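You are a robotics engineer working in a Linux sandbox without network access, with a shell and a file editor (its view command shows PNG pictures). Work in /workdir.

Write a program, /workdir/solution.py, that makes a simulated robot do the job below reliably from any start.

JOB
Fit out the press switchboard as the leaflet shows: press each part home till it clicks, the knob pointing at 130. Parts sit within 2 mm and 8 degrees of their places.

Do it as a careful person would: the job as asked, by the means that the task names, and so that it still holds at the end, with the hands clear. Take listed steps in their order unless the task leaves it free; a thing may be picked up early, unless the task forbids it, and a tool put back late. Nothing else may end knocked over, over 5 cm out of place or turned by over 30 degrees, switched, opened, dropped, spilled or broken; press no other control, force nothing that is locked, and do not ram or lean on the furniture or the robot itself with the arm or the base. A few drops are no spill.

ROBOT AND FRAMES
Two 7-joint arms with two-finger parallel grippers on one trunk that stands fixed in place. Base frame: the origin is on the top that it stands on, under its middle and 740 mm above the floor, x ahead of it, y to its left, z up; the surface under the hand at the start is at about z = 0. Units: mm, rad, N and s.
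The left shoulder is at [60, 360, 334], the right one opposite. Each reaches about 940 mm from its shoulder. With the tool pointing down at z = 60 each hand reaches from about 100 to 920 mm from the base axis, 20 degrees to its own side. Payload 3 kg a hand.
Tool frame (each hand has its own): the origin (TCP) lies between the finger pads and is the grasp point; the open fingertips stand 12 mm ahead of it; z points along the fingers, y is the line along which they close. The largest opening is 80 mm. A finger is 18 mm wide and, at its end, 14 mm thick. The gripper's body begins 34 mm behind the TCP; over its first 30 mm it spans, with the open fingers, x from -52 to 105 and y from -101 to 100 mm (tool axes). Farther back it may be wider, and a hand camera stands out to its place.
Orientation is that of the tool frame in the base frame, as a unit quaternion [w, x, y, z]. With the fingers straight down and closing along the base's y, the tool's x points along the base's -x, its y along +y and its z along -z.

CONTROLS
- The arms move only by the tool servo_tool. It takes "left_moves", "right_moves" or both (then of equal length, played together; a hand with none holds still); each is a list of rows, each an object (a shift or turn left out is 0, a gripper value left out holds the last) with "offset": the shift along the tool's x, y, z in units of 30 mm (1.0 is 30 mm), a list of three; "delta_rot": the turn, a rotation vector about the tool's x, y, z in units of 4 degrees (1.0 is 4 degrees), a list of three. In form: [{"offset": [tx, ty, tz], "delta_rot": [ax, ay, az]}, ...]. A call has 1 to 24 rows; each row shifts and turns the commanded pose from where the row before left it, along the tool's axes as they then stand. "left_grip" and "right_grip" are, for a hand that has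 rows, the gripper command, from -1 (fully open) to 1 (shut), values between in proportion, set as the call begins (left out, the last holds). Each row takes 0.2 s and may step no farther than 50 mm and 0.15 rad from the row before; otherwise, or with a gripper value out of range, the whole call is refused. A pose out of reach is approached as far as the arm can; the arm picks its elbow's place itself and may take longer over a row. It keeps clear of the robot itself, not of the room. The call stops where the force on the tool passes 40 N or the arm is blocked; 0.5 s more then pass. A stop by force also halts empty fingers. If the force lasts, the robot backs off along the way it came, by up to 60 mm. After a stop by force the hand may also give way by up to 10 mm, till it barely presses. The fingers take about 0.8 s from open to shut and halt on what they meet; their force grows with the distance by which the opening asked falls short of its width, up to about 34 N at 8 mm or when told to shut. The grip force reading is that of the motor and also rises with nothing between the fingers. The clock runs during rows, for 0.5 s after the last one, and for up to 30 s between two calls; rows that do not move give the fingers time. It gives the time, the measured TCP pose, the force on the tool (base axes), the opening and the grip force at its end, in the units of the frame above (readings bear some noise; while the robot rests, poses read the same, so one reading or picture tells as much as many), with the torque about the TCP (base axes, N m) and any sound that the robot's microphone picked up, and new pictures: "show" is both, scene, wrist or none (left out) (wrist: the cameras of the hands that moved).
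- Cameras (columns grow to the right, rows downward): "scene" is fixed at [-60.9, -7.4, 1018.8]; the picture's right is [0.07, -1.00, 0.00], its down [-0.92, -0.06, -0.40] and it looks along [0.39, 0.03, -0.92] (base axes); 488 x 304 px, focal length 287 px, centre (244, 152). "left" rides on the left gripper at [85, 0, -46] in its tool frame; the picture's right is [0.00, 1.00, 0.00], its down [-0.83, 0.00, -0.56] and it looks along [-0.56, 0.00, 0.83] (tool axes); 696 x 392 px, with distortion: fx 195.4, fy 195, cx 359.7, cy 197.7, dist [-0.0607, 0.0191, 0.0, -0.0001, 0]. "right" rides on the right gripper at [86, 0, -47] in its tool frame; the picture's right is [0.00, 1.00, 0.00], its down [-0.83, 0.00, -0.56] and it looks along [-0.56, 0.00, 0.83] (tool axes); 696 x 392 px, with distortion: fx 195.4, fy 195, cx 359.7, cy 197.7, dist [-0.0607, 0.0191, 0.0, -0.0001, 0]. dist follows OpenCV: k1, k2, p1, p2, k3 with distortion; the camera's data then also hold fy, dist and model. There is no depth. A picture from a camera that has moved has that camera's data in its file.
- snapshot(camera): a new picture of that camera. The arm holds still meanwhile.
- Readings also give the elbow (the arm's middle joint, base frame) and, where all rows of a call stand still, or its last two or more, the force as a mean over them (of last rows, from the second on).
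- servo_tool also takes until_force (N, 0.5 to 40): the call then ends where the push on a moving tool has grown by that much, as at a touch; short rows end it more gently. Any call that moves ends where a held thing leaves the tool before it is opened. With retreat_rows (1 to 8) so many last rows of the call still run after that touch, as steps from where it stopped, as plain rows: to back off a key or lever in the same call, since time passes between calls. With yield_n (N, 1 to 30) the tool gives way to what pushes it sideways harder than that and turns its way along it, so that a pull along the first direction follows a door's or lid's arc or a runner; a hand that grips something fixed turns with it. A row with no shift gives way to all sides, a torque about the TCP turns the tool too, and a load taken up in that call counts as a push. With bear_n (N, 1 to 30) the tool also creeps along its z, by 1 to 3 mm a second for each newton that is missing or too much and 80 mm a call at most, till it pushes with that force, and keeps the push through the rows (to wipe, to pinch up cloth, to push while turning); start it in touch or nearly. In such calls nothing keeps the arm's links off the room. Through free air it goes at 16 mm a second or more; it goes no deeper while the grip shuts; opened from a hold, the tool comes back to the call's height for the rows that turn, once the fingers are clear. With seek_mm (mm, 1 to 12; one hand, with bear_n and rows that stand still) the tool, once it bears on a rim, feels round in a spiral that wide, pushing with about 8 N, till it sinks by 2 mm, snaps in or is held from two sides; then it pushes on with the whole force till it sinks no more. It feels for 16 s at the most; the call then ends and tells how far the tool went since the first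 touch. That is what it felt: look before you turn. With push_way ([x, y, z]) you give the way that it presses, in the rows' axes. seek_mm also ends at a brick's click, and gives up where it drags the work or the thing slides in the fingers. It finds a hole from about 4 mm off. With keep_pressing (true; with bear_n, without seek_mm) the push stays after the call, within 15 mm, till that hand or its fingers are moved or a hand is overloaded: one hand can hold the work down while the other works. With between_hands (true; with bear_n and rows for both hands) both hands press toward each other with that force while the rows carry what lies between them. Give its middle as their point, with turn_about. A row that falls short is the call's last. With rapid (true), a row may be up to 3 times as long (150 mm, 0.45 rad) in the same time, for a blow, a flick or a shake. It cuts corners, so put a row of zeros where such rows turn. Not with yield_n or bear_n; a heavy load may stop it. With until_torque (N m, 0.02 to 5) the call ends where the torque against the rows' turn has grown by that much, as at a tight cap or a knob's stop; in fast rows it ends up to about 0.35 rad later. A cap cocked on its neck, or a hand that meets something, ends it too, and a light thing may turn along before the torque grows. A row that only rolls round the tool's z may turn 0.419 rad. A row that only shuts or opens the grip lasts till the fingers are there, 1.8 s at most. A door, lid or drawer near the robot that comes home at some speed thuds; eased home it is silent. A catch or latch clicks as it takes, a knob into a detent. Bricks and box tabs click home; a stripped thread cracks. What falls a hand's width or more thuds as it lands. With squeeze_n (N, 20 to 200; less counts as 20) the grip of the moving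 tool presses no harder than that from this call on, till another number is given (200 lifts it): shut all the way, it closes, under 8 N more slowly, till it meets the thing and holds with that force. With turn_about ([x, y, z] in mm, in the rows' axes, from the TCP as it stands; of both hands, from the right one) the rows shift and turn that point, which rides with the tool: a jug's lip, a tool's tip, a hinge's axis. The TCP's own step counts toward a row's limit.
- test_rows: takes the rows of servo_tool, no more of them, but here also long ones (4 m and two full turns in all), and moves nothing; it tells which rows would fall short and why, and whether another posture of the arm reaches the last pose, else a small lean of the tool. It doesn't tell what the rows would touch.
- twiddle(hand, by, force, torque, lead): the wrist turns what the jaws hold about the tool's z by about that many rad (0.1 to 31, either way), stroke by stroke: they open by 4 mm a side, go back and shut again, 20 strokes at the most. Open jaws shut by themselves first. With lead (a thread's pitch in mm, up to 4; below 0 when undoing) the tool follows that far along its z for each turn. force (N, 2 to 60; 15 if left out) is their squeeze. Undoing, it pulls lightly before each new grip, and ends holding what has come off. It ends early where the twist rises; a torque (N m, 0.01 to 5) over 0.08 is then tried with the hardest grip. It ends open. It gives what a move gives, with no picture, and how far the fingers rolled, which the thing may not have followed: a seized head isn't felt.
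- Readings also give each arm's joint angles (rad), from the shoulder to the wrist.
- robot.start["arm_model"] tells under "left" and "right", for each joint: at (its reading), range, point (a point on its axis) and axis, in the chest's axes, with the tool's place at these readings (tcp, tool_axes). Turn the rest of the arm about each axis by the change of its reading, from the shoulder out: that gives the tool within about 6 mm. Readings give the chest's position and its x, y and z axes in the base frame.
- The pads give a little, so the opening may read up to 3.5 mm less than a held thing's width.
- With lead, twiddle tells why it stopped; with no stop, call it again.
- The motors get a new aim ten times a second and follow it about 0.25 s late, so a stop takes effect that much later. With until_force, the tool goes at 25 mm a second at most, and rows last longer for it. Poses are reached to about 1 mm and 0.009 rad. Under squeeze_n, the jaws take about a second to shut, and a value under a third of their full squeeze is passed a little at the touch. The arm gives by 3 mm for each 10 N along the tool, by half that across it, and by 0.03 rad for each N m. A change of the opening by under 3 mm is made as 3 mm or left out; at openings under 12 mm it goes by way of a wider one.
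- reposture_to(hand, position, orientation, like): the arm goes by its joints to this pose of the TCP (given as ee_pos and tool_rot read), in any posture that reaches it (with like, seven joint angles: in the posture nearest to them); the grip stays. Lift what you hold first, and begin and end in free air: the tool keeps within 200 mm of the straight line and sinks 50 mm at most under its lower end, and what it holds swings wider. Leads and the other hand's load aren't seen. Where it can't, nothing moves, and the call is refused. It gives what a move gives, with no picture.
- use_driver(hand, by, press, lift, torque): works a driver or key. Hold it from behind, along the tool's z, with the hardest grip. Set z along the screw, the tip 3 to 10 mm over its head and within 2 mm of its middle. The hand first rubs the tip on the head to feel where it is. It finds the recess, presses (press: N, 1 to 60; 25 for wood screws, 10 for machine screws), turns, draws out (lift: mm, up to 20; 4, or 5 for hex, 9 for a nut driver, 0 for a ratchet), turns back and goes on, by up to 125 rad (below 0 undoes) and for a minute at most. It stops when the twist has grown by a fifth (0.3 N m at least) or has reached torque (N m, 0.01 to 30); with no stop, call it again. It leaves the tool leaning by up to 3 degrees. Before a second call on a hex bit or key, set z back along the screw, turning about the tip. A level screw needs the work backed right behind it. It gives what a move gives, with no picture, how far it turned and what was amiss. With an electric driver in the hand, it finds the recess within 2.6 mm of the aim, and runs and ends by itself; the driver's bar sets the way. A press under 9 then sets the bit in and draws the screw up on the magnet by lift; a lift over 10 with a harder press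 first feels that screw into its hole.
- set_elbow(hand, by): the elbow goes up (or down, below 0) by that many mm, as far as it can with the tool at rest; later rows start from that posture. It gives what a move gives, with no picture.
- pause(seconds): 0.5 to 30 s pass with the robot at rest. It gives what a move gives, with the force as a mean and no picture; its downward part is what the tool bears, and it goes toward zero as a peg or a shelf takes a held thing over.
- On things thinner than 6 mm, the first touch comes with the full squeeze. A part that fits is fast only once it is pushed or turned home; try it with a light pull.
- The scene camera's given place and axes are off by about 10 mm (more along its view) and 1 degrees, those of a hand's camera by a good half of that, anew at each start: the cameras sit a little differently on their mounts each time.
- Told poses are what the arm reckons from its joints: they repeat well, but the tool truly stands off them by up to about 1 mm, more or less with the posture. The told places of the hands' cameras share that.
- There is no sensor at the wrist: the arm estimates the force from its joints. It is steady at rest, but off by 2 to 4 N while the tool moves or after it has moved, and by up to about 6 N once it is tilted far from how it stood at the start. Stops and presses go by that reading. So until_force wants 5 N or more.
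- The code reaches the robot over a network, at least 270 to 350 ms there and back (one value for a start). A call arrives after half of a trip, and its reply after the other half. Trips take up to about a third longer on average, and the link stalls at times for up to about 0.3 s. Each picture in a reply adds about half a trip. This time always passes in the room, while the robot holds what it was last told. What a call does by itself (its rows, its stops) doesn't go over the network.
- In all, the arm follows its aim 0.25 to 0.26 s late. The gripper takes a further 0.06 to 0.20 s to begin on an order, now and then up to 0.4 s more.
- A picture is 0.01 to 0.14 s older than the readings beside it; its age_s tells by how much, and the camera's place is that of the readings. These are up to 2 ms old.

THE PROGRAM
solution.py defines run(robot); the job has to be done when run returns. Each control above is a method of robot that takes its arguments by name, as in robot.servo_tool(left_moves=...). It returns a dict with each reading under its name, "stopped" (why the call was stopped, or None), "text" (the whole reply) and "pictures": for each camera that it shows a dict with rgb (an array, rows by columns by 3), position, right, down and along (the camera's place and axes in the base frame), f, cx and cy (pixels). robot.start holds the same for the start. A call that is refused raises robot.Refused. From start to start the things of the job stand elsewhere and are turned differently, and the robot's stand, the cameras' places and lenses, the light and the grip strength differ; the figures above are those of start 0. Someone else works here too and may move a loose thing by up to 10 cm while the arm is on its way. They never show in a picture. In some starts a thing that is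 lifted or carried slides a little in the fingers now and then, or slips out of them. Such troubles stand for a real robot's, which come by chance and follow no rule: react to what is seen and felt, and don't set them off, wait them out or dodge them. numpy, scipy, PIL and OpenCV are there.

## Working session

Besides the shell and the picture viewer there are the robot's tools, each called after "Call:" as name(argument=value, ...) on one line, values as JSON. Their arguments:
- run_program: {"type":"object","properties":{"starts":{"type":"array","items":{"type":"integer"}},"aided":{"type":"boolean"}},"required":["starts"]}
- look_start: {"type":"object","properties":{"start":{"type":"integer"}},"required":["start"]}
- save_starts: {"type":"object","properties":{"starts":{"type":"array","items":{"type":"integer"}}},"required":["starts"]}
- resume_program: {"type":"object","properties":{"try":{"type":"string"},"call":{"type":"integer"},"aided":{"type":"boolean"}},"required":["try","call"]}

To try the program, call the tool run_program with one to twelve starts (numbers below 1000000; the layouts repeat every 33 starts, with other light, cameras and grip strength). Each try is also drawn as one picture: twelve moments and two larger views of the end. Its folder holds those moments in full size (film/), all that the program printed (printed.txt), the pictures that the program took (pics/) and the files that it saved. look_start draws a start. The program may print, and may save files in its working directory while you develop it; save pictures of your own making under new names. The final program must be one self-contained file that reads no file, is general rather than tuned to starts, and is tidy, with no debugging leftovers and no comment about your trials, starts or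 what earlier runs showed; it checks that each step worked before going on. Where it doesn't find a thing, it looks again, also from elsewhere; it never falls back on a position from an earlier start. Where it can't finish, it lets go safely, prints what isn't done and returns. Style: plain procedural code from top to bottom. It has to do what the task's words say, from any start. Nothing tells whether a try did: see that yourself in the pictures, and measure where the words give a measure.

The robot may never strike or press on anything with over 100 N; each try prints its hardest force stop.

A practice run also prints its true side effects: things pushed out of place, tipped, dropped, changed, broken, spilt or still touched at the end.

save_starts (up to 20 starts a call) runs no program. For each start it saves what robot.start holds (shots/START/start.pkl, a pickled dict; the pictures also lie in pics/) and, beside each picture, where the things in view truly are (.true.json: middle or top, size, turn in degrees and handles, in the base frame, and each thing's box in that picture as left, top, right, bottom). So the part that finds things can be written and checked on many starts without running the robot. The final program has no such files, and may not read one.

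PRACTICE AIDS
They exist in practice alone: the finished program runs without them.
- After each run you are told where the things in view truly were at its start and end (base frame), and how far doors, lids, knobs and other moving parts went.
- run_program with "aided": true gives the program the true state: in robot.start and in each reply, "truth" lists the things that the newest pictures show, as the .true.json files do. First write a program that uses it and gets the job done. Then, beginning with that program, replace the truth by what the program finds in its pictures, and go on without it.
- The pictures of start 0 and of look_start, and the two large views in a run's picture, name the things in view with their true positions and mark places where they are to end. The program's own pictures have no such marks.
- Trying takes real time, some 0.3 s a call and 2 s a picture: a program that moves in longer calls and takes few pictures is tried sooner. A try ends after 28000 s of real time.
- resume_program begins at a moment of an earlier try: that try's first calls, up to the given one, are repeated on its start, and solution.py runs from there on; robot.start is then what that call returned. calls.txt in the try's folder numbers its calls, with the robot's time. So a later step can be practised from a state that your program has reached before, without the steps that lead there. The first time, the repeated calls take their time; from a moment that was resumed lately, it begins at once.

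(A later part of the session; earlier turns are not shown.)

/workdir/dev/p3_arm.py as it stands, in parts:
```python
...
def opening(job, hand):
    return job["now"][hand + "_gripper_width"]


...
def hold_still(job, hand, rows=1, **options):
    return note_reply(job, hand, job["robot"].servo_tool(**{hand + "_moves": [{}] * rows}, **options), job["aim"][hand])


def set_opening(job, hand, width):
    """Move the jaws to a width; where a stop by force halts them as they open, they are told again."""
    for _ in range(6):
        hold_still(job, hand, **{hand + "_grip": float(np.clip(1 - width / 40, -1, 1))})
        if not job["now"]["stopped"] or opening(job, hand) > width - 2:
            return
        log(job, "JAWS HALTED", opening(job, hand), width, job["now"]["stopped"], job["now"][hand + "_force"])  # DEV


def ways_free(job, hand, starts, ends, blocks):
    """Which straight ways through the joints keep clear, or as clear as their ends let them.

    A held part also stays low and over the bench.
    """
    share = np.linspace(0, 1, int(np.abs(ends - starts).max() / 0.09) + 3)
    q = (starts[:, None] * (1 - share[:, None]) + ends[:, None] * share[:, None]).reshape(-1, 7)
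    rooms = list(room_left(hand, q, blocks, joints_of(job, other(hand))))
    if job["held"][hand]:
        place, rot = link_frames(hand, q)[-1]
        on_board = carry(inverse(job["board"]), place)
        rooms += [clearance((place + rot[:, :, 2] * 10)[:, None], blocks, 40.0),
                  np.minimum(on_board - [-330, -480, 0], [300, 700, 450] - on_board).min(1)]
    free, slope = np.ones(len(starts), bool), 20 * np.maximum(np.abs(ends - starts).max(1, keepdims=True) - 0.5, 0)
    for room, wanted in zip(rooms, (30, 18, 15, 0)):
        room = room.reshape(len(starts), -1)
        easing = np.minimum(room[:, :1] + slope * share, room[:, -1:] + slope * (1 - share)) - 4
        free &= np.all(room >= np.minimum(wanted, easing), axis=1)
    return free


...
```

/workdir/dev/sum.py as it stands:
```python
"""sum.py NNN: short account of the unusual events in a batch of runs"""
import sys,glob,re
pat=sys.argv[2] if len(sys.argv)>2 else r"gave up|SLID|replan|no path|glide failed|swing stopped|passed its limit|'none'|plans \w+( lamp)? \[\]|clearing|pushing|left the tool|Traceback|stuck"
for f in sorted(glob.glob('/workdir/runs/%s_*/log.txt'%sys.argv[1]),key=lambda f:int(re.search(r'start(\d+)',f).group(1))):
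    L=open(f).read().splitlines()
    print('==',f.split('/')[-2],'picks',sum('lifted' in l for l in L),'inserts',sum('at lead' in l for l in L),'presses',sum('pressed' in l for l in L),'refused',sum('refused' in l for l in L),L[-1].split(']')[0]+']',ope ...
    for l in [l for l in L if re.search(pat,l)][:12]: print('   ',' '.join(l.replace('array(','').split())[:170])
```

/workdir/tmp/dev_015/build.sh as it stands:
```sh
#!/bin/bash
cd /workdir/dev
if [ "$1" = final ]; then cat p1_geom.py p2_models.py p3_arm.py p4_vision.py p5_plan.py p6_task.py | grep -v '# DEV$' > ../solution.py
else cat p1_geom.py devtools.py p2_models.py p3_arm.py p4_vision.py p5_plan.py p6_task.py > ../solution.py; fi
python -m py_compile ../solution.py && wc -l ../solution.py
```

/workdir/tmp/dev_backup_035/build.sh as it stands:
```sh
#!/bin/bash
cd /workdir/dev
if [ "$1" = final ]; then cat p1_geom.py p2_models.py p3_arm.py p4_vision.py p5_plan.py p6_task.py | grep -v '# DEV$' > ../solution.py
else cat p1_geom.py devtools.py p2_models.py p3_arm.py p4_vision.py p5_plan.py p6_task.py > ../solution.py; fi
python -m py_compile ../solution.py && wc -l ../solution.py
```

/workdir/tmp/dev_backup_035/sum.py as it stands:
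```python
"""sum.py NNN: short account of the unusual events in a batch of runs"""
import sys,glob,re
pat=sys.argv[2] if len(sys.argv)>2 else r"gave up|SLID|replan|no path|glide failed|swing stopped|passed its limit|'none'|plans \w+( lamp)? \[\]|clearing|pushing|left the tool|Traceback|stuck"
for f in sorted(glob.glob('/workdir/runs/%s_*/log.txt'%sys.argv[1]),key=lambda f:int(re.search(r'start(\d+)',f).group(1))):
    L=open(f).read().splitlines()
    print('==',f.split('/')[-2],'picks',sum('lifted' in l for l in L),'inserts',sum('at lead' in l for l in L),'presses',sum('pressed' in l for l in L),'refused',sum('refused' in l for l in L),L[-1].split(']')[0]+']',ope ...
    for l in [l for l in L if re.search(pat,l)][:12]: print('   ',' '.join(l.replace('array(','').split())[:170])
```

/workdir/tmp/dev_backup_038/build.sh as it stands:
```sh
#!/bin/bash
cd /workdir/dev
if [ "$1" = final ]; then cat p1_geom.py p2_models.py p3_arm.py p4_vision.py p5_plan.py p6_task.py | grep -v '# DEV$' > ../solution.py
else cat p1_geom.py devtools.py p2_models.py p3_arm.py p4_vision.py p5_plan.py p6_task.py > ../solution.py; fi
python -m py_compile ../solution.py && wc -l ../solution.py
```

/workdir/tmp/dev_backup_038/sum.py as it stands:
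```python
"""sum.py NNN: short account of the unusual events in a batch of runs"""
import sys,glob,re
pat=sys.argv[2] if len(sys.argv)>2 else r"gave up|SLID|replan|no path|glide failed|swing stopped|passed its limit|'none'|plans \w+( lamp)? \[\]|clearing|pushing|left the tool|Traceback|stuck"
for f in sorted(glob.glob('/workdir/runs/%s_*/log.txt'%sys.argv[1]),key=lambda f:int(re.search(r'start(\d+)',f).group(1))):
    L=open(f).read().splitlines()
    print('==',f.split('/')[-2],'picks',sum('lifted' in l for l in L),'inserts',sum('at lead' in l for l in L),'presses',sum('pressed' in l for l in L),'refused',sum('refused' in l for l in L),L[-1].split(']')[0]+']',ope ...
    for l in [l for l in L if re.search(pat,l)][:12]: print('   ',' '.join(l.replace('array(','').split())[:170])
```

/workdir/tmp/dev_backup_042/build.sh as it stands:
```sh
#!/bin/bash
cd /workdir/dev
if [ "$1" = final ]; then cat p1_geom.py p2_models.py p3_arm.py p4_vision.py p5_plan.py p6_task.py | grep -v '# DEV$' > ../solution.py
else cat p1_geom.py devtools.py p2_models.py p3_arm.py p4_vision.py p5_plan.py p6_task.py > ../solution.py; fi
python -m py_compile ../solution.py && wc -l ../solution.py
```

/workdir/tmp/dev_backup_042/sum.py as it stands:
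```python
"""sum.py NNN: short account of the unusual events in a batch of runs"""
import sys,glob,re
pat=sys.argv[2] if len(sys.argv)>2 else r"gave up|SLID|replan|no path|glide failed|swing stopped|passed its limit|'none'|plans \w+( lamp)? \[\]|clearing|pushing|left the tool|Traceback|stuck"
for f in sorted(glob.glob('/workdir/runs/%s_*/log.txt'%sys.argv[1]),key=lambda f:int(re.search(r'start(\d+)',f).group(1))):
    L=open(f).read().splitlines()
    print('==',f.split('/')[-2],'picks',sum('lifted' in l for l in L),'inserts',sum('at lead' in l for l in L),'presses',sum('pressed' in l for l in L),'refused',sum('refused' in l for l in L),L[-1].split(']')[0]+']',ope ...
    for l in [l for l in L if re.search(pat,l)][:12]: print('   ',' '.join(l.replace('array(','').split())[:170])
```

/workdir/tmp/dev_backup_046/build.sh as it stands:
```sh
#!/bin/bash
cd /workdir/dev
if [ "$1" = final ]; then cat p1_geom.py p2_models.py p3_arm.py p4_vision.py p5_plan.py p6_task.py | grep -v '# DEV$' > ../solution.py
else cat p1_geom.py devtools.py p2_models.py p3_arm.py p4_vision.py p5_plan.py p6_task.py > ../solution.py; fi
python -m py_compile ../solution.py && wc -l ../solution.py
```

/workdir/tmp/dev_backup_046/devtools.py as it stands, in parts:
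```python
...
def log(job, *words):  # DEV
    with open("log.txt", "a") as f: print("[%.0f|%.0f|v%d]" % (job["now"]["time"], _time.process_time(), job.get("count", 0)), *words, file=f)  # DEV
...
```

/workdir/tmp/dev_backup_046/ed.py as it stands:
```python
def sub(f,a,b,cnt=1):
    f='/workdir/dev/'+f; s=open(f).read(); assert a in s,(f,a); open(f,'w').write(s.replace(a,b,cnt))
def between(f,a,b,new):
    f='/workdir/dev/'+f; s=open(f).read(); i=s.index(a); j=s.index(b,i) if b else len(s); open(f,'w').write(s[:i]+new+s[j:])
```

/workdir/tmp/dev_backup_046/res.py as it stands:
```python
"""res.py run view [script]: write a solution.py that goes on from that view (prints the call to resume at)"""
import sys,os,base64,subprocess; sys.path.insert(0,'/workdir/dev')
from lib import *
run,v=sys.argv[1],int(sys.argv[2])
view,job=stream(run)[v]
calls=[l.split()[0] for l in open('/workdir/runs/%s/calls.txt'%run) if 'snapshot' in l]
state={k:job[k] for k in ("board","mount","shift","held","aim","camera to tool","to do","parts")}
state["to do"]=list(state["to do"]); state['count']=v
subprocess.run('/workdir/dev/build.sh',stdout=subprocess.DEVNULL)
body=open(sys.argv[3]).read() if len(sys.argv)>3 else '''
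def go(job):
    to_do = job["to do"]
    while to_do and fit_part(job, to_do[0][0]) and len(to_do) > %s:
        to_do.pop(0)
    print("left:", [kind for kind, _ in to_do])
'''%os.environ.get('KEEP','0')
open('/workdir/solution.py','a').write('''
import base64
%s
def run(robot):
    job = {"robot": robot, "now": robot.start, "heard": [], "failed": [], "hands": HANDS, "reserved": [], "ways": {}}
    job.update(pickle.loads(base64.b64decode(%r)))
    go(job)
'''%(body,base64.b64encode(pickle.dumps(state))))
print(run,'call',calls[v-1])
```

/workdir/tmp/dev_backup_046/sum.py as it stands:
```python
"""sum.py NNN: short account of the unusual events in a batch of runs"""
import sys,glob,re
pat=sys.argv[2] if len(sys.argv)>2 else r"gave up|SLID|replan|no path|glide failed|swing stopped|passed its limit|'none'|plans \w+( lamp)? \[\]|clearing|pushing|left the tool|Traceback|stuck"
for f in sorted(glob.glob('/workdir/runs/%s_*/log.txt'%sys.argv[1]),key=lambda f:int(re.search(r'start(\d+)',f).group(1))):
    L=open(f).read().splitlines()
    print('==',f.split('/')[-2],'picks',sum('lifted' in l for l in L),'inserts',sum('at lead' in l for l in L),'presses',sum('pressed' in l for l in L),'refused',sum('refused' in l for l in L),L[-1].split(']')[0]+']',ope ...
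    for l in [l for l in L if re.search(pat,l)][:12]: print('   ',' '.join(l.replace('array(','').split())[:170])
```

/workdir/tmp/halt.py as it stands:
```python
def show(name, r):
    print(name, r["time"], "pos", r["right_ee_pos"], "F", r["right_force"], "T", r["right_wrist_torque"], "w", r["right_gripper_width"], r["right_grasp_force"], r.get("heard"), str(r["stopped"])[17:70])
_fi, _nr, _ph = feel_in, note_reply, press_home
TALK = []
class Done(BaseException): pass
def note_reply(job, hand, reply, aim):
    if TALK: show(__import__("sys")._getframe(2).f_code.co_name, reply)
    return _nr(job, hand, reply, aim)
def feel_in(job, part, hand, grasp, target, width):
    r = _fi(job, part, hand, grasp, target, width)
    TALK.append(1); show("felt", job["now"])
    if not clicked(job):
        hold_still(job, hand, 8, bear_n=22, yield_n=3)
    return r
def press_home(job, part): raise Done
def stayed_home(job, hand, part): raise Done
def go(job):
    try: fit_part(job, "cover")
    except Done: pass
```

Call:
resume_program(try="046_start457", call=594)

```text
start 457: the program ran to its end; ended at 1195 s after 44 calls; force stops 0; side effects: none; picture: runs/053_start457/film.png
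truly, at the start (base frame, mm): fuse carrier middle [138.0, -218.0, 12.0], turned 177.0 degrees; fuse carrier middle [275.0, -27.0, 24.0], turned 12.0 degrees; heater relay middle [211.0, -17.0, 27.0], turned 157.0 degrees; press timer middle [262.0, -135.0, 49.0], turned 43.0 degrees; red pilot lamp middle [149.0, -641.0, 15.0], turned -137.0 degrees; green pilot lamp middle [138.0, -730.0, 11.0], turned 129.0 degrees; heat knob middle [220.0, -585.0, 22.0], turned 55.0 degrees; terminal cover middle [317.0, -638.0, 23.0], turned 126.0 degrees; blue work shorts middle [576.0, -31.0, 33.0], its own corners (two of the hem, then the upper outer ends) [[524.0, -22.0, 1.0], [529.0, -139.0, 1.0], [637.0, -153.0, 3.0], [664.0, -4.0, 3.0]], the middle of its top edge [592.0, -109.0, 1.0], 18% lying open
truly, at the end (base frame, mm): fuse carrier middle [354.0, -258.0, 75.0], turned -90.0 degrees; fuse carrier middle [355.0, -308.0, 74.0], turned 90.0 degrees; heater relay middle [360.0, -380.0, 82.0], turned -90.0 degrees; press timer middle [360.0, -462.0, 89.0], turned -90.0 degrees; red pilot lamp middle [267.0, -258.0, 70.0], turned 71.0 degrees; green pilot lamp middle [267.0, -308.0, 70.0], turned -86.0 degrees; heat knob middle [263.0, -380.0, 65.0], turned -91.0 degrees; terminal cover middle [263.0, -462.0, 63.0], turned 90.0 degrees; press switchboard middle [315.0, -370.0, 41.0], turned -90.0 degrees; electrical parts board middle [315.0, -370.0, 13.0], turned -90.0 degrees; switchboard leaflet middle [567.0, -584.0, 133.0], turned -88.0 degrees; wooden stacking cup middle [260.0, 640.0, 17.0], turned -90.0 degrees
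felt 1188.4 pos [265.0, -462.4, 77.3] F [-0.2, 1.7, 3.9] T [-0.16, -0.03, 0.04] w 58.4 40.4 None  (right hand): it sank and bears again, or is held fr
feel_in 1190.8 pos [264.8, -462.1, 76.0] F [3.2, 1.4, 20.9] T [-0.07, -0.05, 0.04] w 58.4 40.5 snap 
set_opening 1192.9 pos [264.8, -462.1, 76.0] F [-0.5, 0.0, 1.7] T [-0.08, -0.1, 0.04] w 67.4 0.0 None 
move 1194.7 pos [262.0, -461.6, 134.9] F [-0.2, -0.1, 0.8] T [0.04, -0.14, -0.14] w 67.4 0.0 None
```

Call:
resume_program(try="046_start457", call=594)

```text
start 457: the program ran to its end; ended at 1169 s after 23 calls; force stops 2, the hardest at 40 N; side effects: plug cover is still touched; picture: runs/054_start457/film.png
truly, at the start (base frame, mm): fuse carrier middle [138.0, -218.0, 12.0], turned 177.0 degrees; fuse carrier middle [275.0, -27.0, 24.0], turned 12.0 degrees; heater relay middle [211.0, -17.0, 27.0], turned 157.0 degrees; press timer middle [262.0, -135.0, 49.0], turned 43.0 degrees; red pilot lamp middle [149.0, -641.0, 15.0], turned -137.0 degrees; green pilot lamp middle [138.0, -730.0, 11.0], turned 129.0 degrees; heat knob middle [220.0, -585.0, 22.0], turned 55.0 degrees; terminal cover middle [317.0, -638.0, 23.0], turned 126.0 degrees; blue work shorts middle [576.0, -31.0, 33.0], its own corners (two of the hem, then the upper outer ends) [[524.0, -22.0, 1.0], [529.0, -139.0, 1.0], [637.0, -153.0, 3.0], [664.0, -4.0, 3.0]], the middle of its top edge [592.0, -109.0, 1.0], 18% lying open
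truly, at the end (base frame, mm): fuse carrier middle [355.0, -257.0, 75.0], turned -90.0 degrees; fuse carrier middle [355.0, -307.0, 74.0], turned 90.0 degrees; heater relay middle [360.0, -379.0, 82.0], turned -90.0 degrees; press timer middle [361.0, -461.0, 89.0], turned -90.0 degrees; red pilot lamp middle [267.0, -257.0, 70.0], turned 71.0 degrees; green pilot lamp middle [267.0, -307.0, 70.0], turned -86.0 degrees; heat knob middle [263.0, -379.0, 65.0], turned -91.0 degrees; terminal cover middle [263.0, -462.0, 126.0], turned 90.0 degrees; press switchboard middle [315.0, -369.0, 41.0], turned -90.0 degrees; electrical parts board middle [315.0, -370.0, 13.0], turned -90.0 degrees; switchboard leaflet middle [567.0, -584.0, 133.0], turned -88.0 degrees; wooden stacking cup middle [260.0, 640.0, 17.0], turned -90.0 degrees
felt 1163.2 pos [263.2, -461.6, 69.2] F [-0.6, -6.3, -8.4] T [0.85, -0.15, -1.01] w 58.4 41.5 snap  (right hand): the force on the tool passed its limit
set_opening 1166.9 pos [264.0, -461.5, 68.6] F [-0.5, 1.2, 1.6] T [-0.23, -0.08, -0.05] w 68.5 0.1 None (right hand): the force on the tool passed its limit 
move 1168.7 pos [263.8, -462.3, 133.8] F [0.1, 1.1, 0.9] T [-0.09, 0.08, 0.0] w 58.4 39.2 pop
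```

```bash
cd /workdir; cat > /tmp/e1.py <<'EOF'
from ed import *
f = "p3_arm.py"
s = open(f).read()
a = s.index("def set_opening"); b = s.index("def ways_free")
s = s[:a] + '''def set_opening(job, hand, width):
    """Move the jaws to a width. A stop by force cancels the order, so one to open them is then given again."""
    for _ in range(6 if width > opening(job, hand) else 1):
        hold_still(job, hand, **{hand + "_grip": float(np.clip(1 - width / 40, -1, 1))})
        if not job["now"]["stopped"]:
            return
        log(job, "JAWS HALTED", opening(job, hand), width, job["now"]["stopped"], job["now"][hand + "_force"])  # DEV


''' + s[b:]
open(f, "w").write(s)
EOF
cd dev; PYTHONPATH=. python /tmp/e1.py; cd ..; export OMP_NUM_THREADS=1 OPENBLAS_NUM_THREADS=1; python dev/res.py 046_start457 84 tmp/halt.py
```

```text
046_start457 call 594
```

Call:
resume_program(try="046_start457", call=594)

```text
start 457: the program ran to its end; ended at 1168 s after 24 calls; force stops 1, the hardest at 40 N; side effects: none; picture: runs/055_start457/film.png
truly, at the start (base frame, mm): fuse carrier middle [138.0, -218.0, 12.0], turned 177.0 degrees; fuse carrier middle [275.0, -27.0, 24.0], turned 12.0 degrees; heater relay middle [211.0, -17.0, 27.0], turned 157.0 degrees; press timer middle [262.0, -135.0, 49.0], turned 43.0 degrees; red pilot lamp middle [149.0, -641.0, 15.0], turned -137.0 degrees; green pilot lamp middle [138.0, -730.0, 11.0], turned 129.0 degrees; heat knob middle [220.0, -585.0, 22.0], turned 55.0 degrees; terminal cover middle [317.0, -638.0, 23.0], turned 126.0 degrees; blue work shorts middle [576.0, -31.0, 33.0], its own corners (two of the hem, then the upper outer ends) [[524.0, -22.0, 1.0], [529.0, -139.0, 1.0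], [637.0, -153.0, 3.0], [664.0, -4.0, 3.0]], the middle of its top edge [592.0, -109.0, 1.0], 18% lying open
truly, at the end (base frame, mm): fuse carrier middle [355.0, -258.0, 75.0], turned -90.0 degrees; fuse carrier middle [355.0, -308.0, 74.0], turned 90.0 degrees; heater relay middle [360.0, -380.0, 82.0], turned -90.0 degrees; press timer middle [361.0, -462.0, 89.0], turned -90.0 degrees; red pilot lamp middle [267.0, -258.0, 70.0], turned 71.0 degrees; green pilot lamp middle [267.0, -308.0, 70.0], turned -86.0 degrees; heat knob middle [263.0, -380.0, 65.0], turned -91.0 degrees; terminal cover middle [264.0, -462.0, 63.0], turned 90.0 degrees; press switchboard middle [315.0, -370.0, 41.0], turned -90.0 degrees; electrical parts board middle [315.0, -370.0, 13.0], turned -90.0 degrees; switchboard leaflet middle [567.0, -584.0, 133.0], turned -88.0 degrees; wooden stacking cup middle [260.0, 640.0, 17.0], turned -90.0 degrees
felt 1161.7 pos [263.4, -461.9, 69.1] F [-1.0, 6.0, 20.3] T [-0.18, -0.11, 0.14] w 58.4 40.8 snap  (right hand): it sank and bears again, or is held fr
set_opening 1165.3 pos [263.6, -462.2, 68.3] F [-1.3, 1.4, 0.9] T [-0.22, -0.22, 0.15] w 68.5 0.0 None (right hand): the force on the tool passed its limit 
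set_opening 1166.5 pos [264.4, -462.2, 68.2] F [-1.0, 1.3, 1.2] T [-0.18, -0.21, 0.1] w 67.0 0.0 None 
move 1168.3 pos [264.1, -462.3, 133.4] F [0.7, 0.5, 0.8] T [-0.05, 0.01, 0.02] w 67.0 0.0 None
```

Call:
resume_program(try="046_start457", call=594)

```text
start 457: the program ran to its end; ended at 1169 s after 24 calls; force stops 2, the hardest at 40 N; side effects: none; picture: runs/056_start457/film.png
truly, at the start (base frame, mm): fuse carrier middle [138.0, -218.0, 12.0], turned 177.0 degrees; fuse carrier middle [275.0, -27.0, 24.0], turned 12.0 degrees; heater relay middle [211.0, -17.0, 27.0], turned 157.0 degrees; press timer middle [262.0, -135.0, 49.0], turned 43.0 degrees; red pilot lamp middle [149.0, -641.0, 15.0], turned -137.0 degrees; green pilot lamp middle [138.0, -730.0, 11.0], turned 129.0 degrees; heat knob middle [220.0, -585.0, 22.0], turned 55.0 degrees; terminal cover middle [317.0, -638.0, 23.0], turned 126.0 degrees; blue work shorts middle [576.0, -31.0, 33.0], its own corners (two of the hem, then the upper outer ends) [[524.0, -22.0, 1.0], [529.0, -139.0, 1.0], [637.0, -153.0, 3.0], [664.0, -4.0, 3.0]], the middle of its top edge [592.0, -109.0, 1.0], 18% lying open
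truly, at the end (base frame, mm): fuse carrier middle [354.0, -258.0, 75.0], turned -90.0 degrees; fuse carrier middle [355.0, -308.0, 74.0], turned 90.0 degrees; heater relay middle [360.0, -380.0, 82.0], turned -90.0 degrees; press timer middle [361.0, -462.0, 89.0], turned -90.0 degrees; red pilot lamp middle [267.0, -258.0, 70.0], turned 71.0 degrees; green pilot lamp middle [267.0, -308.0, 70.0], turned -86.0 degrees; heat knob middle [263.0, -380.0, 65.0], turned -91.0 degrees; terminal cover middle [263.0, -462.0, 63.0], turned 90.0 degrees; press switchboard middle [315.0, -370.0, 41.0], turned -90.0 degrees; electrical parts board middle [315.0, -370.0, 13.0], turned -90.0 degrees; switchboard leaflet middle [567.0, -584.0, 133.0], turned -88.0 degrees; wooden stacking cup middle [260.0, 640.0, 17.0], turned -90.0 degrees
felt 1164.3 pos [263.9, -461.8, 69.3] F [-3.4, -6.4, -7.8] T [0.75, -0.21, -0.79] w 58.6 40.8 snap  (right hand): the force on the tool passed its limit
set_opening 1166.1 pos [264.7, -461.5, 68.7] F [-0.5, 0.3, 1.8] T [-0.12, -0.06, 0.11] w 68.4 0.0 None (right hand): the force on the tool passed its limit 
set_opening 1167.3 pos [264.5, -461.7, 68.4] F [-0.6, 0.4, 2.0] T [-0.09, -0.09, 0.15] w 67.0 0.1 None 
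move 1169.1 pos [264.1, -461.8, 133.6] F [-0.9, 0.6, 0.1] T [-0.08, -0.21, 0.1] w 67.0 0.1 None
```

```bash
cd /workdir; dev/build.sh final; python tmp/lint.py solution.py; dev/build.sh; rm -rf tmp/dev_backup_056; cp -r dev tmp/dev_backup_056
```

```text
2177 ../solution.py
undefined {'trouble'}
2178 lines; max len 120
2235 ../solution.py
```

Call:
run_program(starts=[504,505,506,507,508,509,510,511,512,513,514,515])

```text
start 504: the program ran to its end; ended at 1070 s after 524 calls; force stops 0; side effects: none; picture: runs/057_start504/film.png
truly, at the start (base frame, mm): fuse carrier middle [206.0, 117.0, 19.0], turned -128.0 degrees; fuse carrier middle [211.0, 249.0, 12.0], turned 180.0 degrees; heater relay middle [351.0, 454.0, 27.0], turned 108.0 degrees; press timer middle [425.0, 290.0, 49.0], turned -90.0 degrees; red pilot lamp middle [145.0, -199.0, 11.0], turned 143.0 degrees; green pilot lamp middle [310.0, -222.0, 23.0], turned -167.0 degrees; heat knob middle [253.0, -312.0, 16.0], turned 44.0 degrees; terminal cover middle [387.0, -157.0, 23.0], turned 28.0 degrees; switchboard leaflet middle [626.0, -122.0, 133.0], turned -89.0 degrees; blue work shorts middle [626.0, 420.0, 33.0], its own corners (two of the hem, then the upper outer ends) [[573.0, 428.0, 1.0], [578.0, 311.0, 1.0], [687.0, 297.0, 3.0], [714.0, 446.0, 3.0]], the middle of its top edge [642.0, 342.0, 1.0], 18% lying open; press switchboard middle [365.0, 80.0, 41.0], turned -90.0 degrees; electrical parts board middle [365.0, 80.0, 13.0], turned -90.0 degrees
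truly, at the end (base frame, mm): fuse carrier middle [405.0, 142.0, 74.0], turned 90.0 degrees; fuse carrier middle [405.0, 192.0, 74.0], turned 90.0 degrees; heater relay middle [410.0, 70.0, 82.0], turned -90.0 degrees; press timer middle [410.0, -12.0, 89.0], turned -90.0 degrees; red pilot lamp middle [317.0, 192.0, 70.0], turned -90.0 degrees; green pilot lamp middle [317.0, 142.0, 70.0], turned -122.0 degrees; heat knob middle [313.0, 70.0, 65.0], turned -90.0 degrees; terminal cover middle [313.0, -12.0, 63.0], turned 90.0 degrees
All parts have clicked home.

start 505: the program ran to its end; ended at 1220 s after 594 calls; force stops 0; side effects: none; picture: runs/057_start505/film.png
truly, at the start (base frame, mm): fuse carrier middle [419.0, -269.0, 35.0], turned -154.0 degrees; fuse carrier middle [204.0, -537.0, 19.0], turned 162.0 degrees; heater relay middle [443.0, -91.0, 27.0], turned 91.0 degrees; press timer middle [202.0, -395.0, 29.0], turned -180.0 degrees; red pilot lamp middle [145.0, -864.0, 11.0], turned -138.0 degrees; green pilot lamp middle [262.0, -658.0, 23.0], turned 50.0 degrees; heat knob middle [313.0, -880.0, 10.0], turned -61.0 degrees; terminal cover middle [347.0, -733.0, 23.0], turned -153.0 degrees; blue work shorts middle [626.0, -130.0, 33.0], its own corners (two of the hem, then the upper outer ends) [[574.0, -122.0, 1.0], [579.0, -239.0, 1.0], [687.0, -253.0, 3.0], [714.0, -104.0, 3.0]], the middle of its top edge [643.0, -208.0, 1.0], 18% lying open; green tray middle [380.0, 192.0, 20.0], turned -90.0 degrees
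truly, at the end (base frame, mm): fuse carrier middle [406.0, -408.0, 74.0], turned 90.0 degrees; fuse carrier middle [406.0, -358.0, 74.0], turned -90.0 degrees; heater relay middle [411.0, -480.0, 82.0], turned -90.0 degrees; press timer middle [411.0, -562.0, 89.0], turned -90.0 degrees; red pilot lamp middle [318.0, -358.0, 70.0], turned -63.0 degrees; green pilot lamp middle [318.0, -408.0, 70.0], turned -144.0 degrees; heat knob middle [314.0, -480.0, 65.0], turned -90.0 degrees; terminal cover middle [314.0, -562.0, 63.0], turned -91.0 degrees
All parts have clicked home.

start 506: the program ran to its end; ended at 1005 s after 493 calls; force stops 1, the hardest at 40 N; side effects: none; picture: runs/057_start506/film.png
truly, at the start (base frame, mm): fuse carrier middle [207.0, 287.0, 19.0], turned -131.0 degrees; fuse carrier middle [209.0, 394.0, 20.0], turned 140.0 degrees; heater relay middle [284.0, 245.0, 27.0], turned -178.0 degrees; press timer middle [409.0, 452.0, 34.0], turned 77.0 degrees; red pilot lamp middle [238.0, -343.0, 11.0], turned -29.0 degrees; green pilot lamp middle [275.0, -260.0, 23.0], turned 156.0 degrees; heat knob middle [299.0, -335.0, 10.0], turned -88.0 degrees; terminal cover middle [361.0, -148.0, 23.0], turned -166.0 degrees; switchboard leaflet middle [613.0, -143.0, 133.0], turned -90.0 degrees; blue work shorts middle [626.0, 419.0, 33.0], its own corners (two of the hem, then the upper outer ends) [[574.0, 428.0, 1.0], [579.0, 311.0, 1.0], [687.0, 297.0, 3.0], [714.0, 446.0, 3.0]], the middle of its top edge [642.0, 341.0, 1.0], 18% lying open; press switchboard middle [365.0, 80.0, 41.0], turned -90.0 degrees; electrical parts board middle [365.0, 80.0, 13.0], turned -90.0 degrees
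truly, at the end (base frame, mm): fuse carrier middle [406.0, 142.0, 74.0], turned 90.0 degrees; fuse carrier middle [406.0, 192.0, 74.0], turned 90.0 degrees; heater relay middle [410.0, 70.0, 82.0], turned -90.0 degrees; press timer middle [410.0, -12.0, 89.0], turned -90.0 degrees; red pilot lamp middle [317.0, 192.0, 70.0], turned 31.0 degrees; green pilot lamp middle [317.0, 142.0, 70.0], turned -127.0 degrees; heat knob middle [313.0, 70.0, 65.0], turned -89.0 degrees; terminal cover middle [313.0, -12.0, 63.0], turned -91.0 degrees
All parts have clicked home.

start 507: the program ran to its end; ended at 1193 s after 616 calls; force stops 0; side effects: none; picture: runs/057_start507/film.png
truly, at the start (base frame, mm): fuse carrier middle [428.0, 453.0, 24.0], turned 115.0 degrees; fuse carrier middle [201.0, -23.0, 19.0], turned -170.0 degrees; heater relay middle [235.0, 187.0, 27.0], turned -174.0 degrees; press timer middle [335.0, 457.0, 34.0], turned 98.0 degrees; red pilot lamp middle [185.0, -246.0, 11.0], turned 173.0 degrees; green pilot lamp middle [248.0, -220.0, 23.0], turned -16.0 degrees; heat knob middle [264.0, -310.0, 17.0], turned -72.0 degrees; terminal cover middle [425.0, -105.0, 23.0], turned -73.0 degrees; switchboard leaflet middle [626.0, -173.0, 133.0], turned -90.0 degrees; blue work shorts middle [626.0, 419.0, 33.0], its own corners (two of the hem, then the upper outer ends) [[574.0, 428.0, 1.0], [579.0, 311.0, 1.0], [687.0, 297.0, 3.0], [714.0, 446.0, 3.0]], the middle of its top edge [642.0, 341.0, 1.0], 18% lying open; press switchboard middle [365.0, 80.0, 41.0], turned -90.0 degrees; electrical parts board middle [365.0, 80.0, 13.0], turned -90.0 degrees
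truly, at the end (base frame, mm): fuse carrier middle [405.0, 142.0, 74.0], turned 90.0 degrees; fuse carrier middle [405.0, 192.0, 74.0], turned -90.0 degrees; heater relay middle [410.0, 70.0, 82.0], turned -90.0 degrees; press timer middle [410.0, -12.0, 89.0], turned -90.0 degrees; red pilot lamp middle [317.0, 192.0, 70.0], turned -90.0 degrees; green pilot lamp middle [317.0, 142.0, 70.0], turned -137.0 degrees; heat knob middle [313.0, 70.0, 65.0], turned -90.0 degrees; terminal cover middle [313.0, -12.0, 63.0], turned 90.0 degrees
All parts have clicked home.

start 508: the program ran to its end; ended at 1137 s after 552 calls; force stops 0; side effects: none; picture: runs/057_start508/film.png
truly, at the start (base frame, mm): fuse carrier middle [372.0, 268.0, 24.0], turned -103.0 degrees; fuse carrier middle [209.0, -20.0, 12.0], turned -174.0 degrees; heater relay middle [234.0, 162.0, 27.0], turned 159.0 degrees; press timer middle [412.0, 346.0, 34.0], turned 73.0 degrees; green pilot lamp middle [241.0, -358.0, 23.0], turned 23.0 degrees; heat knob middle [262.0, -270.0, 22.0], turned 171.0 degrees; terminal cover middle [349.0, -276.0, 23.0], turned -76.0 degrees; switchboard leaflet middle [621.0, -198.0, 133.0], turned -93.0 degrees; blue work shorts middle [626.0, 319.0, 33.0], its own corners (two of the hem, then the upper outer ends) [[574.0, 328.0, 1.0], [579.0, 211.0, 1.0], [687.0, 197.0, 3.0], [714.0, 346.0, 3.0]], the middle of its top edge [642.0, 241.0, 1.0], 18% lying open; press switchboard middle [365.0, -20.0, 41.0], turned -90.0 degrees; electrical parts board middle [365.0, -20.0, 13.0], turned -90.0 degrees
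truly, at the end (base frame, mm): fuse carrier middle [405.0, 92.0, 74.0], turned 90.0 degrees; fuse carrier middle [406.0, 42.0, 74.0], turned 90.0 degrees; heater relay middle [410.0, -30.0, 82.0], turned -90.0 degrees; press timer middle [410.0, -112.0, 89.0], turned -90.0 degrees; red pilot lamp middle [317.0, 92.0, 70.0], turned 78.0 degrees; green pilot lamp middle [317.0, 42.0, 70.0], turned 104.0 degrees; heat knob middle [313.0, -30.0, 65.0], turned -90.0 degrees; terminal cover middle [313.0, -112.0, 63.0], turned -90.0 degrees
All parts have clicked home.

start 509: the program ran to its end; ended at 1082 s after 531 calls; force stops 0; side effects: none; picture: runs/057_start509/film.png
truly, at the start (base frame, mm): fuse carrier middle [212.0, 230.0, 12.0], turned -180.0 degrees; fuse carrier middle [384.0, 251.0, 24.0], turned 80.0 degrees; heater relay middle [239.0, 364.0, 27.0], turned -163.0 degrees; press timer middle [467.0, 322.0, 34.0], turned 85.0 degrees; red pilot lamp middle [231.0, -203.0, 23.0], turned 112.0 degrees; green pilot lamp middle [147.0, 5.0, 11.0], turned -94.0 degrees; heat knob middle [239.0, -276.0, 22.0], turned 14.0 degrees; terminal cover middle [354.0, -141.0, 23.0], turned -144.0 degrees; switchboard leaflet middle [619.0, -145.0, 133.0], turned -89.0 degrees; blue work shorts middle [626.0, 419.0, 33.0], its own corners (two of the hem, then the upper outer ends) [[574.0, 428.0, 1.0], [579.0, 311.0, 1.0], [687.0, 297.0, 3.0], [714.0, 446.0, 3.0]], the middle of its top edge [642.0, 341.0, 1.0], 18% lying open
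truly, at the end (base frame, mm): fuse carrier middle [406.0, 192.0, 74.0], turned 90.0 degrees; fuse carrier middle [405.0, 142.0, 74.0], turned 90.0 degrees; heater relay middle [410.0, 70.0, 82.0], turned -90.0 degrees; press timer middle [410.0, -12.0, 89.0], turned -90.0 degrees; red pilot lamp middle [317.0, 192.0, 70.0], turned -133.0 degrees; green pilot lamp middle [317.0, 142.0, 70.0], turned 24.0 degrees; heat knob middle [313.0, 70.0, 65.0], turned -90.0 degrees; terminal cover middle [313.0, -12.0, 63.0], turned -90.0 degrees
All parts have clicked home.

start 510: the program ran to its end; ended at 1143 s after 559 calls; force stops 0; side effects: none; picture: runs/057_start510/film.png
truly, at the start (base frame, mm): fuse carrier middle [417.0, -105.0, 24.0], turned -146.0 degrees; fuse carrier middle [403.0, 1.0, 24.0], turned 2.0 degrees; heater relay middle [291.0, -41.0, 27.0], turned 67.0 degrees; press timer middle [156.0, -256.0, 30.0], turned 173.0 degrees; red pilot lamp middle [232.0, -740.0, 23.0], turned 174.0 degrees; green pilot lamp middle [116.0, -569.0, 11.0], turned -45.0 degrees; heat knob middle [203.0, -591.0, 22.0], turned 75.0 degrees; terminal cover middle [398.0, -615.0, 23.0], turned -90.0 degrees; blue work shorts middle [576.0, -31.0, 33.0], its own corners (two of the hem, then the upper outer ends) [[524.0, -22.0, 1.0], [529.0, -139.0, 1.0], [637.0, -153.0, 3.0], [664.0, -4.0, 3.0]], the middle of its top edge [592.0, -109.0, 1.0], 18% lying open
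truly, at the end (base frame, mm): fuse carrier middle [356.0, -258.0, 74.0], turned 90.0 degrees; fuse carrier middle [356.0, -308.0, 74.0], turned 90.0 degrees; heater relay middle [360.0, -380.0, 82.0], turned -90.0 degrees; press timer middle [360.0, -462.0, 89.0], turned -90.0 degrees; red pilot lamp middle [267.0, -258.0, 70.0], turned 92.0 degrees; green pilot lamp middle [267.0, -308.0, 70.0], turned -147.0 degrees; heat knob middle [263.0, -380.0, 65.0], turned -90.0 degrees; terminal cover middle [263.0, -462.0, 63.0], turned -90.0 degrees; wooden stacking cup middle [260.0, 640.0, 17.0], turned -90.0 degrees
All parts have clicked home.

start 511: the program ran to its end; ended at 1227 s after 624 calls; force stops 0; side effects: none; picture: runs/057_start511/film.png
truly, at the start (base frame, mm): fuse carrier middle [231.0, -159.0, 24.0], turned 112.0 degrees; fuse carrier middle [412.0, -75.0, 24.0], turned -160.0 degrees; heater relay middle [209.0, -254.0, 23.0], turned -180.0 degrees; press timer middle [469.0, -240.0, 34.0], turned -33.0 degrees; red pilot lamp middle [240.0, -671.0, 23.0], turned -134.0 degrees; green pilot lamp middle [313.0, -736.0, 23.0], turned -65.0 degrees; heat knob middle [204.0, -788.0, 15.0], turned 90.0 degrees; terminal cover middle [466.0, -662.0, 23.0], turned -19.0 degrees; blue work shorts middle [626.0, -80.0, 33.0], its own corners (two of the hem, then the upper outer ends) [[574.0, -72.0, 1.0], [579.0, -189.0, 1.0], [687.0, -203.0, 3.0], [714.0, -54.0, 3.0]], the middle of its top edge [642.0, -158.0, 1.0], 18% lying open; press switchboard middle [365.0, -420.0, 41.0], turned -90.0 degrees; electrical parts board middle [365.0, -420.0, 13.0], turned -90.0 degrees; switchboard leaflet middle [625.0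, -660.0, 133.0], turned -92.0 degrees
truly, at the end (base frame, mm): fuse carrier middle [406.0, -358.0, 74.0], turned 90.0 degrees; fuse carrier middle [406.0, -308.0, 74.0], turned -90.0 degrees; heater relay middle [410.0, -430.0, 82.0], turned -90.0 degrees; press timer middle [410.0, -512.0, 89.0], turned -90.0 degrees; red pilot lamp middle [317.0, -308.0, 70.0], turned 90.0 degrees; green pilot lamp middle [317.0, -358.0, 70.0], turned 52.0 degrees; heat knob middle [313.0, -430.0, 65.0], turned -90.0 degrees; terminal cover middle [313.0, -512.0, 63.0], turned -90.0 degrees
All parts have clicked home.

start 512: the program ran to its end; ended at 1232 s after 601 calls; force stops 0; side effects: none; picture: runs/057_start512/film.png
truly, at the start (base frame, mm): fuse carrier middle [253.0, 285.0, 24.0], turned -102.0 degrees; fuse carrier middle [354.0, 226.0, 24.0], turned -2.0 degrees; heater relay middle [528.0, 144.0, 21.0], turned 0.0 degrees; press timer middle [349.0, 348.0, 34.0], turned 97.0 degrees; red pilot lamp middle [196.0, -247.0, 11.0], turned 171.0 degrees; green pilot lamp middle [310.0, -325.0, 23.0], turned -78.0 degrees; heat knob middle [262.0, -420.0, 10.0], turned 17.0 degrees; terminal cover middle [439.0, -247.0, 23.0], turned -63.0 degrees; switchboard leaflet middle [610.0, -220.0, 133.0], turned -90.0 degrees; blue work shorts middle [626.0, 319.0, 33.0], its own corners (two of the hem, then the upper outer ends) [[574.0, 328.0, 1.0], [579.0, 211.0, 1.0], [687.0, 197.0, 3.0], [714.0, 346.0, 3.0]], the middle of its top edge [642.0, 241.0, 1.0], 18% lying open; press switchboard middle [365.0, -20.0, 41.0], turned -90.0 degrees; electrical parts board middle [365.0, -20.0, 13.0], turned -90.0 degrees
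truly, at the end (base frame, mm): fuse carrier middle [406.0, 92.0, 74.0], turned 90.0 degrees; fuse carrier middle [406.0, 42.0, 74.0], turned 90.0 degrees; heater relay middle [410.0, -30.0, 82.0], turned -90.0 degrees; press timer middle [410.0, -112.0, 89.0], turned -90.0 degrees; red pilot lamp middle [317.0, 92.0, 70.0], turned 36.0 degrees; green pilot lamp middle [317.0, 42.0, 70.0], turned 47.0 degrees; heat knob middle [313.0, -30.0, 65.0], turned -91.0 degrees; terminal cover middle [313.0, -112.0, 63.0], turned -90.0 degrees
All parts have clicked home.

start 513: the program ran to its end; ended at 1113 s after 541 calls; force stops 0; side effects: none; picture: runs/057_start513/film.png
truly, at the start (base frame, mm): fuse carrier middle [356.0, 270.0, 24.0], turned -53.0 degrees; fuse carrier middle [209.0, 67.0, 19.0], turned -124.0 degrees; heater relay middle [234.0, 170.0, 27.0], turned 165.0 degrees; press timer middle [313.0, 410.0, 34.0], turned 134.0 degrees; red pilot lamp middle [302.0, -342.0, 11.0], turned -151.0 degrees; green pilot lamp middle [307.0, -257.0, 23.0], turned 144.0 degrees; heat knob middle [253.0, -288.0, 22.0], turned -161.0 degrees; terminal cover middle [456.0, -98.0, 23.0], turned 160.0 degrees; switchboard leaflet middle [619.0, -120.0, 133.0], turned -90.0 degrees; blue work shorts middle [626.0, 420.0, 33.0], its own corners (two of the hem, then the upper outer ends) [[573.0, 428.0, 1.0], [578.0, 311.0, 1.0], [687.0, 297.0, 3.0], [714.0, 446.0, 3.0]], the middle of its top edge [642.0, 342.0, 1.0], 18% lying open
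truly, at the end (base frame, mm): fuse carrier middle [405.0, 192.0, 74.0], turned 90.0 degrees; fuse carrier middle [405.0, 142.0, 74.0], turned 90.0 degrees; heater relay middle [410.0, 70.0, 82.0], turned -90.0 degrees; press timer middle [410.0, -12.0, 89.0], turned -90.0 degrees; red pilot lamp middle [317.0, 192.0, 70.0], turned -40.0 degrees; green pilot lamp middle [317.0, 142.0, 70.0], turned -166.0 degrees; heat knob middle [313.0, 70.0, 65.0], turned -89.0 degrees; terminal cover middle [313.0, -12.0, 63.0], turned -90.0 degrees
All parts have clicked home.

start 514: the program ran to its end; ended at 1285 s after 641 calls; force stops 0; side effects: none; picture: runs/057_start514/film.png
truly, at the start (base frame, mm): fuse carrier middle [203.0, 261.0, 19.0], turned 167.0 degrees; fuse carrier middle [438.0, 415.0, 24.0], turned 73.0 degrees; heater relay middle [401.0, 482.0, 21.0], turned 90.0 degrees; press timer middle [312.0, 441.0, 34.0], turned 80.0 degrees; red pilot lamp middle [274.0, -312.0, 14.0], turned 38.0 degrees; green pilot lamp middle [230.0, -152.0, 23.0], turned -98.0 degrees; heat knob middle [237.0, -289.0, 22.0], turned -64.0 degrees; terminal cover middle [377.0, -124.0, 23.0], turned 6.0 degrees; switchboard leaflet middle [617.0, -145.0, 133.0], turned -89.0 degrees; press switchboard middle [365.0, 80.0, 41.0], turned -90.0 degrees; blue work shorts middle [626.0, 419.0, 33.0], its own corners (two of the hem, then the upper outer ends) [[574.0, 428.0, 1.0], [579.0, 311.0, 1.0], [687.0, 297.0, 3.0], [714.0, 446.0, 3.0]], the middle of its top edge [642.0, 341.0, 1.0], 18% lying open; electrical parts board middle [365.0, 80.0, 13.0], turned -90.0 degrees
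truly, at the end (base frame, mm): fuse carrier middle [405.0, 142.0, 74.0], turned -90.0 degrees; fuse carrier middle [406.0, 192.0, 74.0], turned 90.0 degrees; heater relay middle [410.0, 70.0, 82.0], turned -90.0 degrees; press timer middle [410.0, -12.0, 89.0], turned -90.0 degrees; red pilot lamp middle [317.0, 192.0, 70.0], turned 82.0 degrees; green pilot lamp middle [317.0, 142.0, 70.0], turned -121.0 degrees; heat knob middle [313.0, 70.0, 65.0], turned -90.0 degrees; terminal cover middle [313.0, -12.0, 63.0], turned -90.0 degrees
All parts have clicked home.

start 515: the program ran to its end; ended at 1102 s after 553 calls; force stops 0; side effects: none; picture: runs/057_start515/film.png
truly, at the start (base frame, mm): fuse carrier middle [248.0, -149.0, 24.0], turned 72.0 degrees; fuse carrier middle [165.0, -499.0, 12.0], turned -178.0 degrees; heater relay middle [313.0, -98.0, 27.0], turned -50.0 degrees; press timer middle [472.0, -198.0, 34.0], turned 5.0 degrees; red pilot lamp middle [276.0, -598.0, 23.0], turned -28.0 degrees; green pilot lamp middle [254.0, -734.0, 23.0], turned -172.0 degrees; heat knob middle [240.0, -782.0, 22.0], turned 102.0 degrees; terminal cover middle [418.0, -629.0, 23.0], turned 47.0 degrees; blue work shorts middle [626.0, -80.0, 33.0], its own corners (two of the hem, then the upper outer ends) [[574.0, -72.0, 1.0], [579.0, -189.0, 1.0], [687.0, -203.0, 3.0], [714.0, -54.0, 3.0]], the middle of its top edge [642.0, -158.0, 1.0], 18% lying open; press switchboard middle [365.0, -420.0, 41.0], turned -90.0 degrees; electrical parts board middle [365.0, -420.0, 13.0], turned -90.0 degrees; switchboard leaflet middle [623.0, -659.0, 133.0], turned -88.0 degrees
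truly, at the end (base frame, mm): fuse carrier middle [405.0, -308.0, 74.0], turned 90.0 degrees; fuse carrier middle [406.0, -358.0, 74.0], turned -90.0 degrees; heater relay middle [410.0, -430.0, 82.0], turned -90.0 degrees; press timer middle [410.0, -512.0, 89.0], turned -90.0 degrees; red pilot lamp middle [317.0, -308.0, 70.0], turned 79.0 degrees; green pilot lamp middle [317.0, -358.0, 70.0], turned 86.0 degrees; heat knob middle [313.0, -430.0, 65.0], turned -90.0 degrees; terminal cover middle [313.0, -512.0, 63.0], turned 90.0 degrees; wooden stacking cup middle [310.0, 590.0, 17.0], turned -90.0 degrees
All parts have clicked home.
```

```bash
cd /workdir; python dev/sum.py 057 | cut -c1-150 | grep -v "clearing\|plans" | head -60; grep -H "HOME DOUBT\|JAWS" runs/057*/log.txt | cut -c1-150
```

```text
== 057_start504 picks 13 inserts 8 presses 5 refused 0 [1062|111|v83] All parts have clicked home.
== 057_start505 picks 14 inserts 8 presses 7 refused 2 [1212|147|v95] All parts have clicked home.
    [313|41|v39] in hand 0.18 -18 SLID
    [313|41|v39] replan none
    [318|42|v39] gave up fuse 13.4 True [ 419.8 -270.9 136.1] [] None
    [840|128|v67] swing stopped right [ 0. 0.1 -1.1 2.4 -0.3 0.8 -0.8] [-0.251, 0.197, -0.944, 2.388, -0.183, 0.712, -0.873] stopped (right hand): the
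    [842|128|v67] gave up red lamp 0.0 False [ 206.2 -825.7 170.5] ['snap', 'thud'] stopped (right hand): the held thing left the tool; the commanded 
== 057_start506 picks 12 inserts 8 presses 7 refused 0 [997|101|v79] All parts have clicked home.
    [995|101|v78] pressed [0.1 0.6 1. ] [-0.1 0.1 0. ] ['snap'] stopped in row 3 (left hand): the force on the tool passed its limit at 40 N (the read
== 057_start507 picks 15 inserts 8 presses 6 refused 0 [1186|111|v102] All parts have clicked home.
    [874|86|v72] swing stopped right [-0.1 -0.2 0.6 2.7 0.8 1. 0.7] [-0.054, -0.22, 0.559, 2.709, 0.768, 1.028, 0.674] stopped (right hand): the held 
    [876|86|v72] gave up knob 0.0 False [ 324.9 -132.7 182.4] ['snap', 'thud'] stopped (right hand): the held thing left the tool; the commanded pose 
== 057_start508 picks 13 inserts 8 presses 6 refused 5 [1128|93|v84] All parts have clicked home.
    [656|70|v60] in hand 0.17 -48 SLID
    [656|71|v60] replan left w44 cost 5.3 b34>b34 az-0 lay [-243. -60. 22.] [-0. 1. -0.] THEN right w44 cost 3.3 b46>c44 az-90
== 057_start509 picks 11 inserts 8 presses 7 refused 6 [1075|91|v87] All parts have clicked home.
== 057_start510 picks 12 inserts 8 presses 6 refused 0 [1133|117|v94] All parts have clicked home.
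== 057_start511 picks 14 inserts 8 presses 8 refused 0 [1218|88|v107] All parts have clicked home.
    [359|33|v45] gave up fuse 9.4 False [355.1 -61.7 114.5] ['snap'] stopped in row 5 (right hand): the held thing left the tool; the commanded pose i
    [839|62|v84] in hand 0.19 -11 SLID
    [839|62|v84] replan none
    [856|62|v84] gave up green lamp 18.4 True [ 302.3 -743.5 113.8] ['snap'] None
== 057_start512 picks 13 inserts 8 presses 8 refused 0 [1224|101|v98] All parts have clicked home.
    [383|53|v45] gave up fuse 7.9 False [253. 287.4 116.5] ['snap'] stopped in row 5 (right hand): the held thing left the tool; the commanded pose is
== 057_start513 picks 13 inserts 8 presses 7 refused 0 [1105|97|v87] All parts have clicked home.
== 057_start514 picks 14 inserts 8 presses 8 refused 0 [1276|96|v105] All parts have clicked home.
    [377|40|v45] rise failed left stopped in row 4 (left hand): the held thing left the tool; the commanded pose is now the measured one [ 0.2 -0. 47.
    [378|40|v45] gave up fuse 0.0 False [439.6 423.9 119.7] ['snap'] None
    [1112|88|v93] gave up knob 0.0 False [ 288.7 -245.4 114.7] ['snap'] stopped in row 5 (left hand): the held thing left the tool; the commanded pose
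== 057_start515 picks 14 inserts 9 presses 6 refused 0 [1092|96|v96] All parts have clicked home.
    [607|58|v60] in hand 0.05 -124 SLID
    [607|58|v60] gave up timer 0.0 False [ 409.5 -513.3 152.5] ['snap'] None
```

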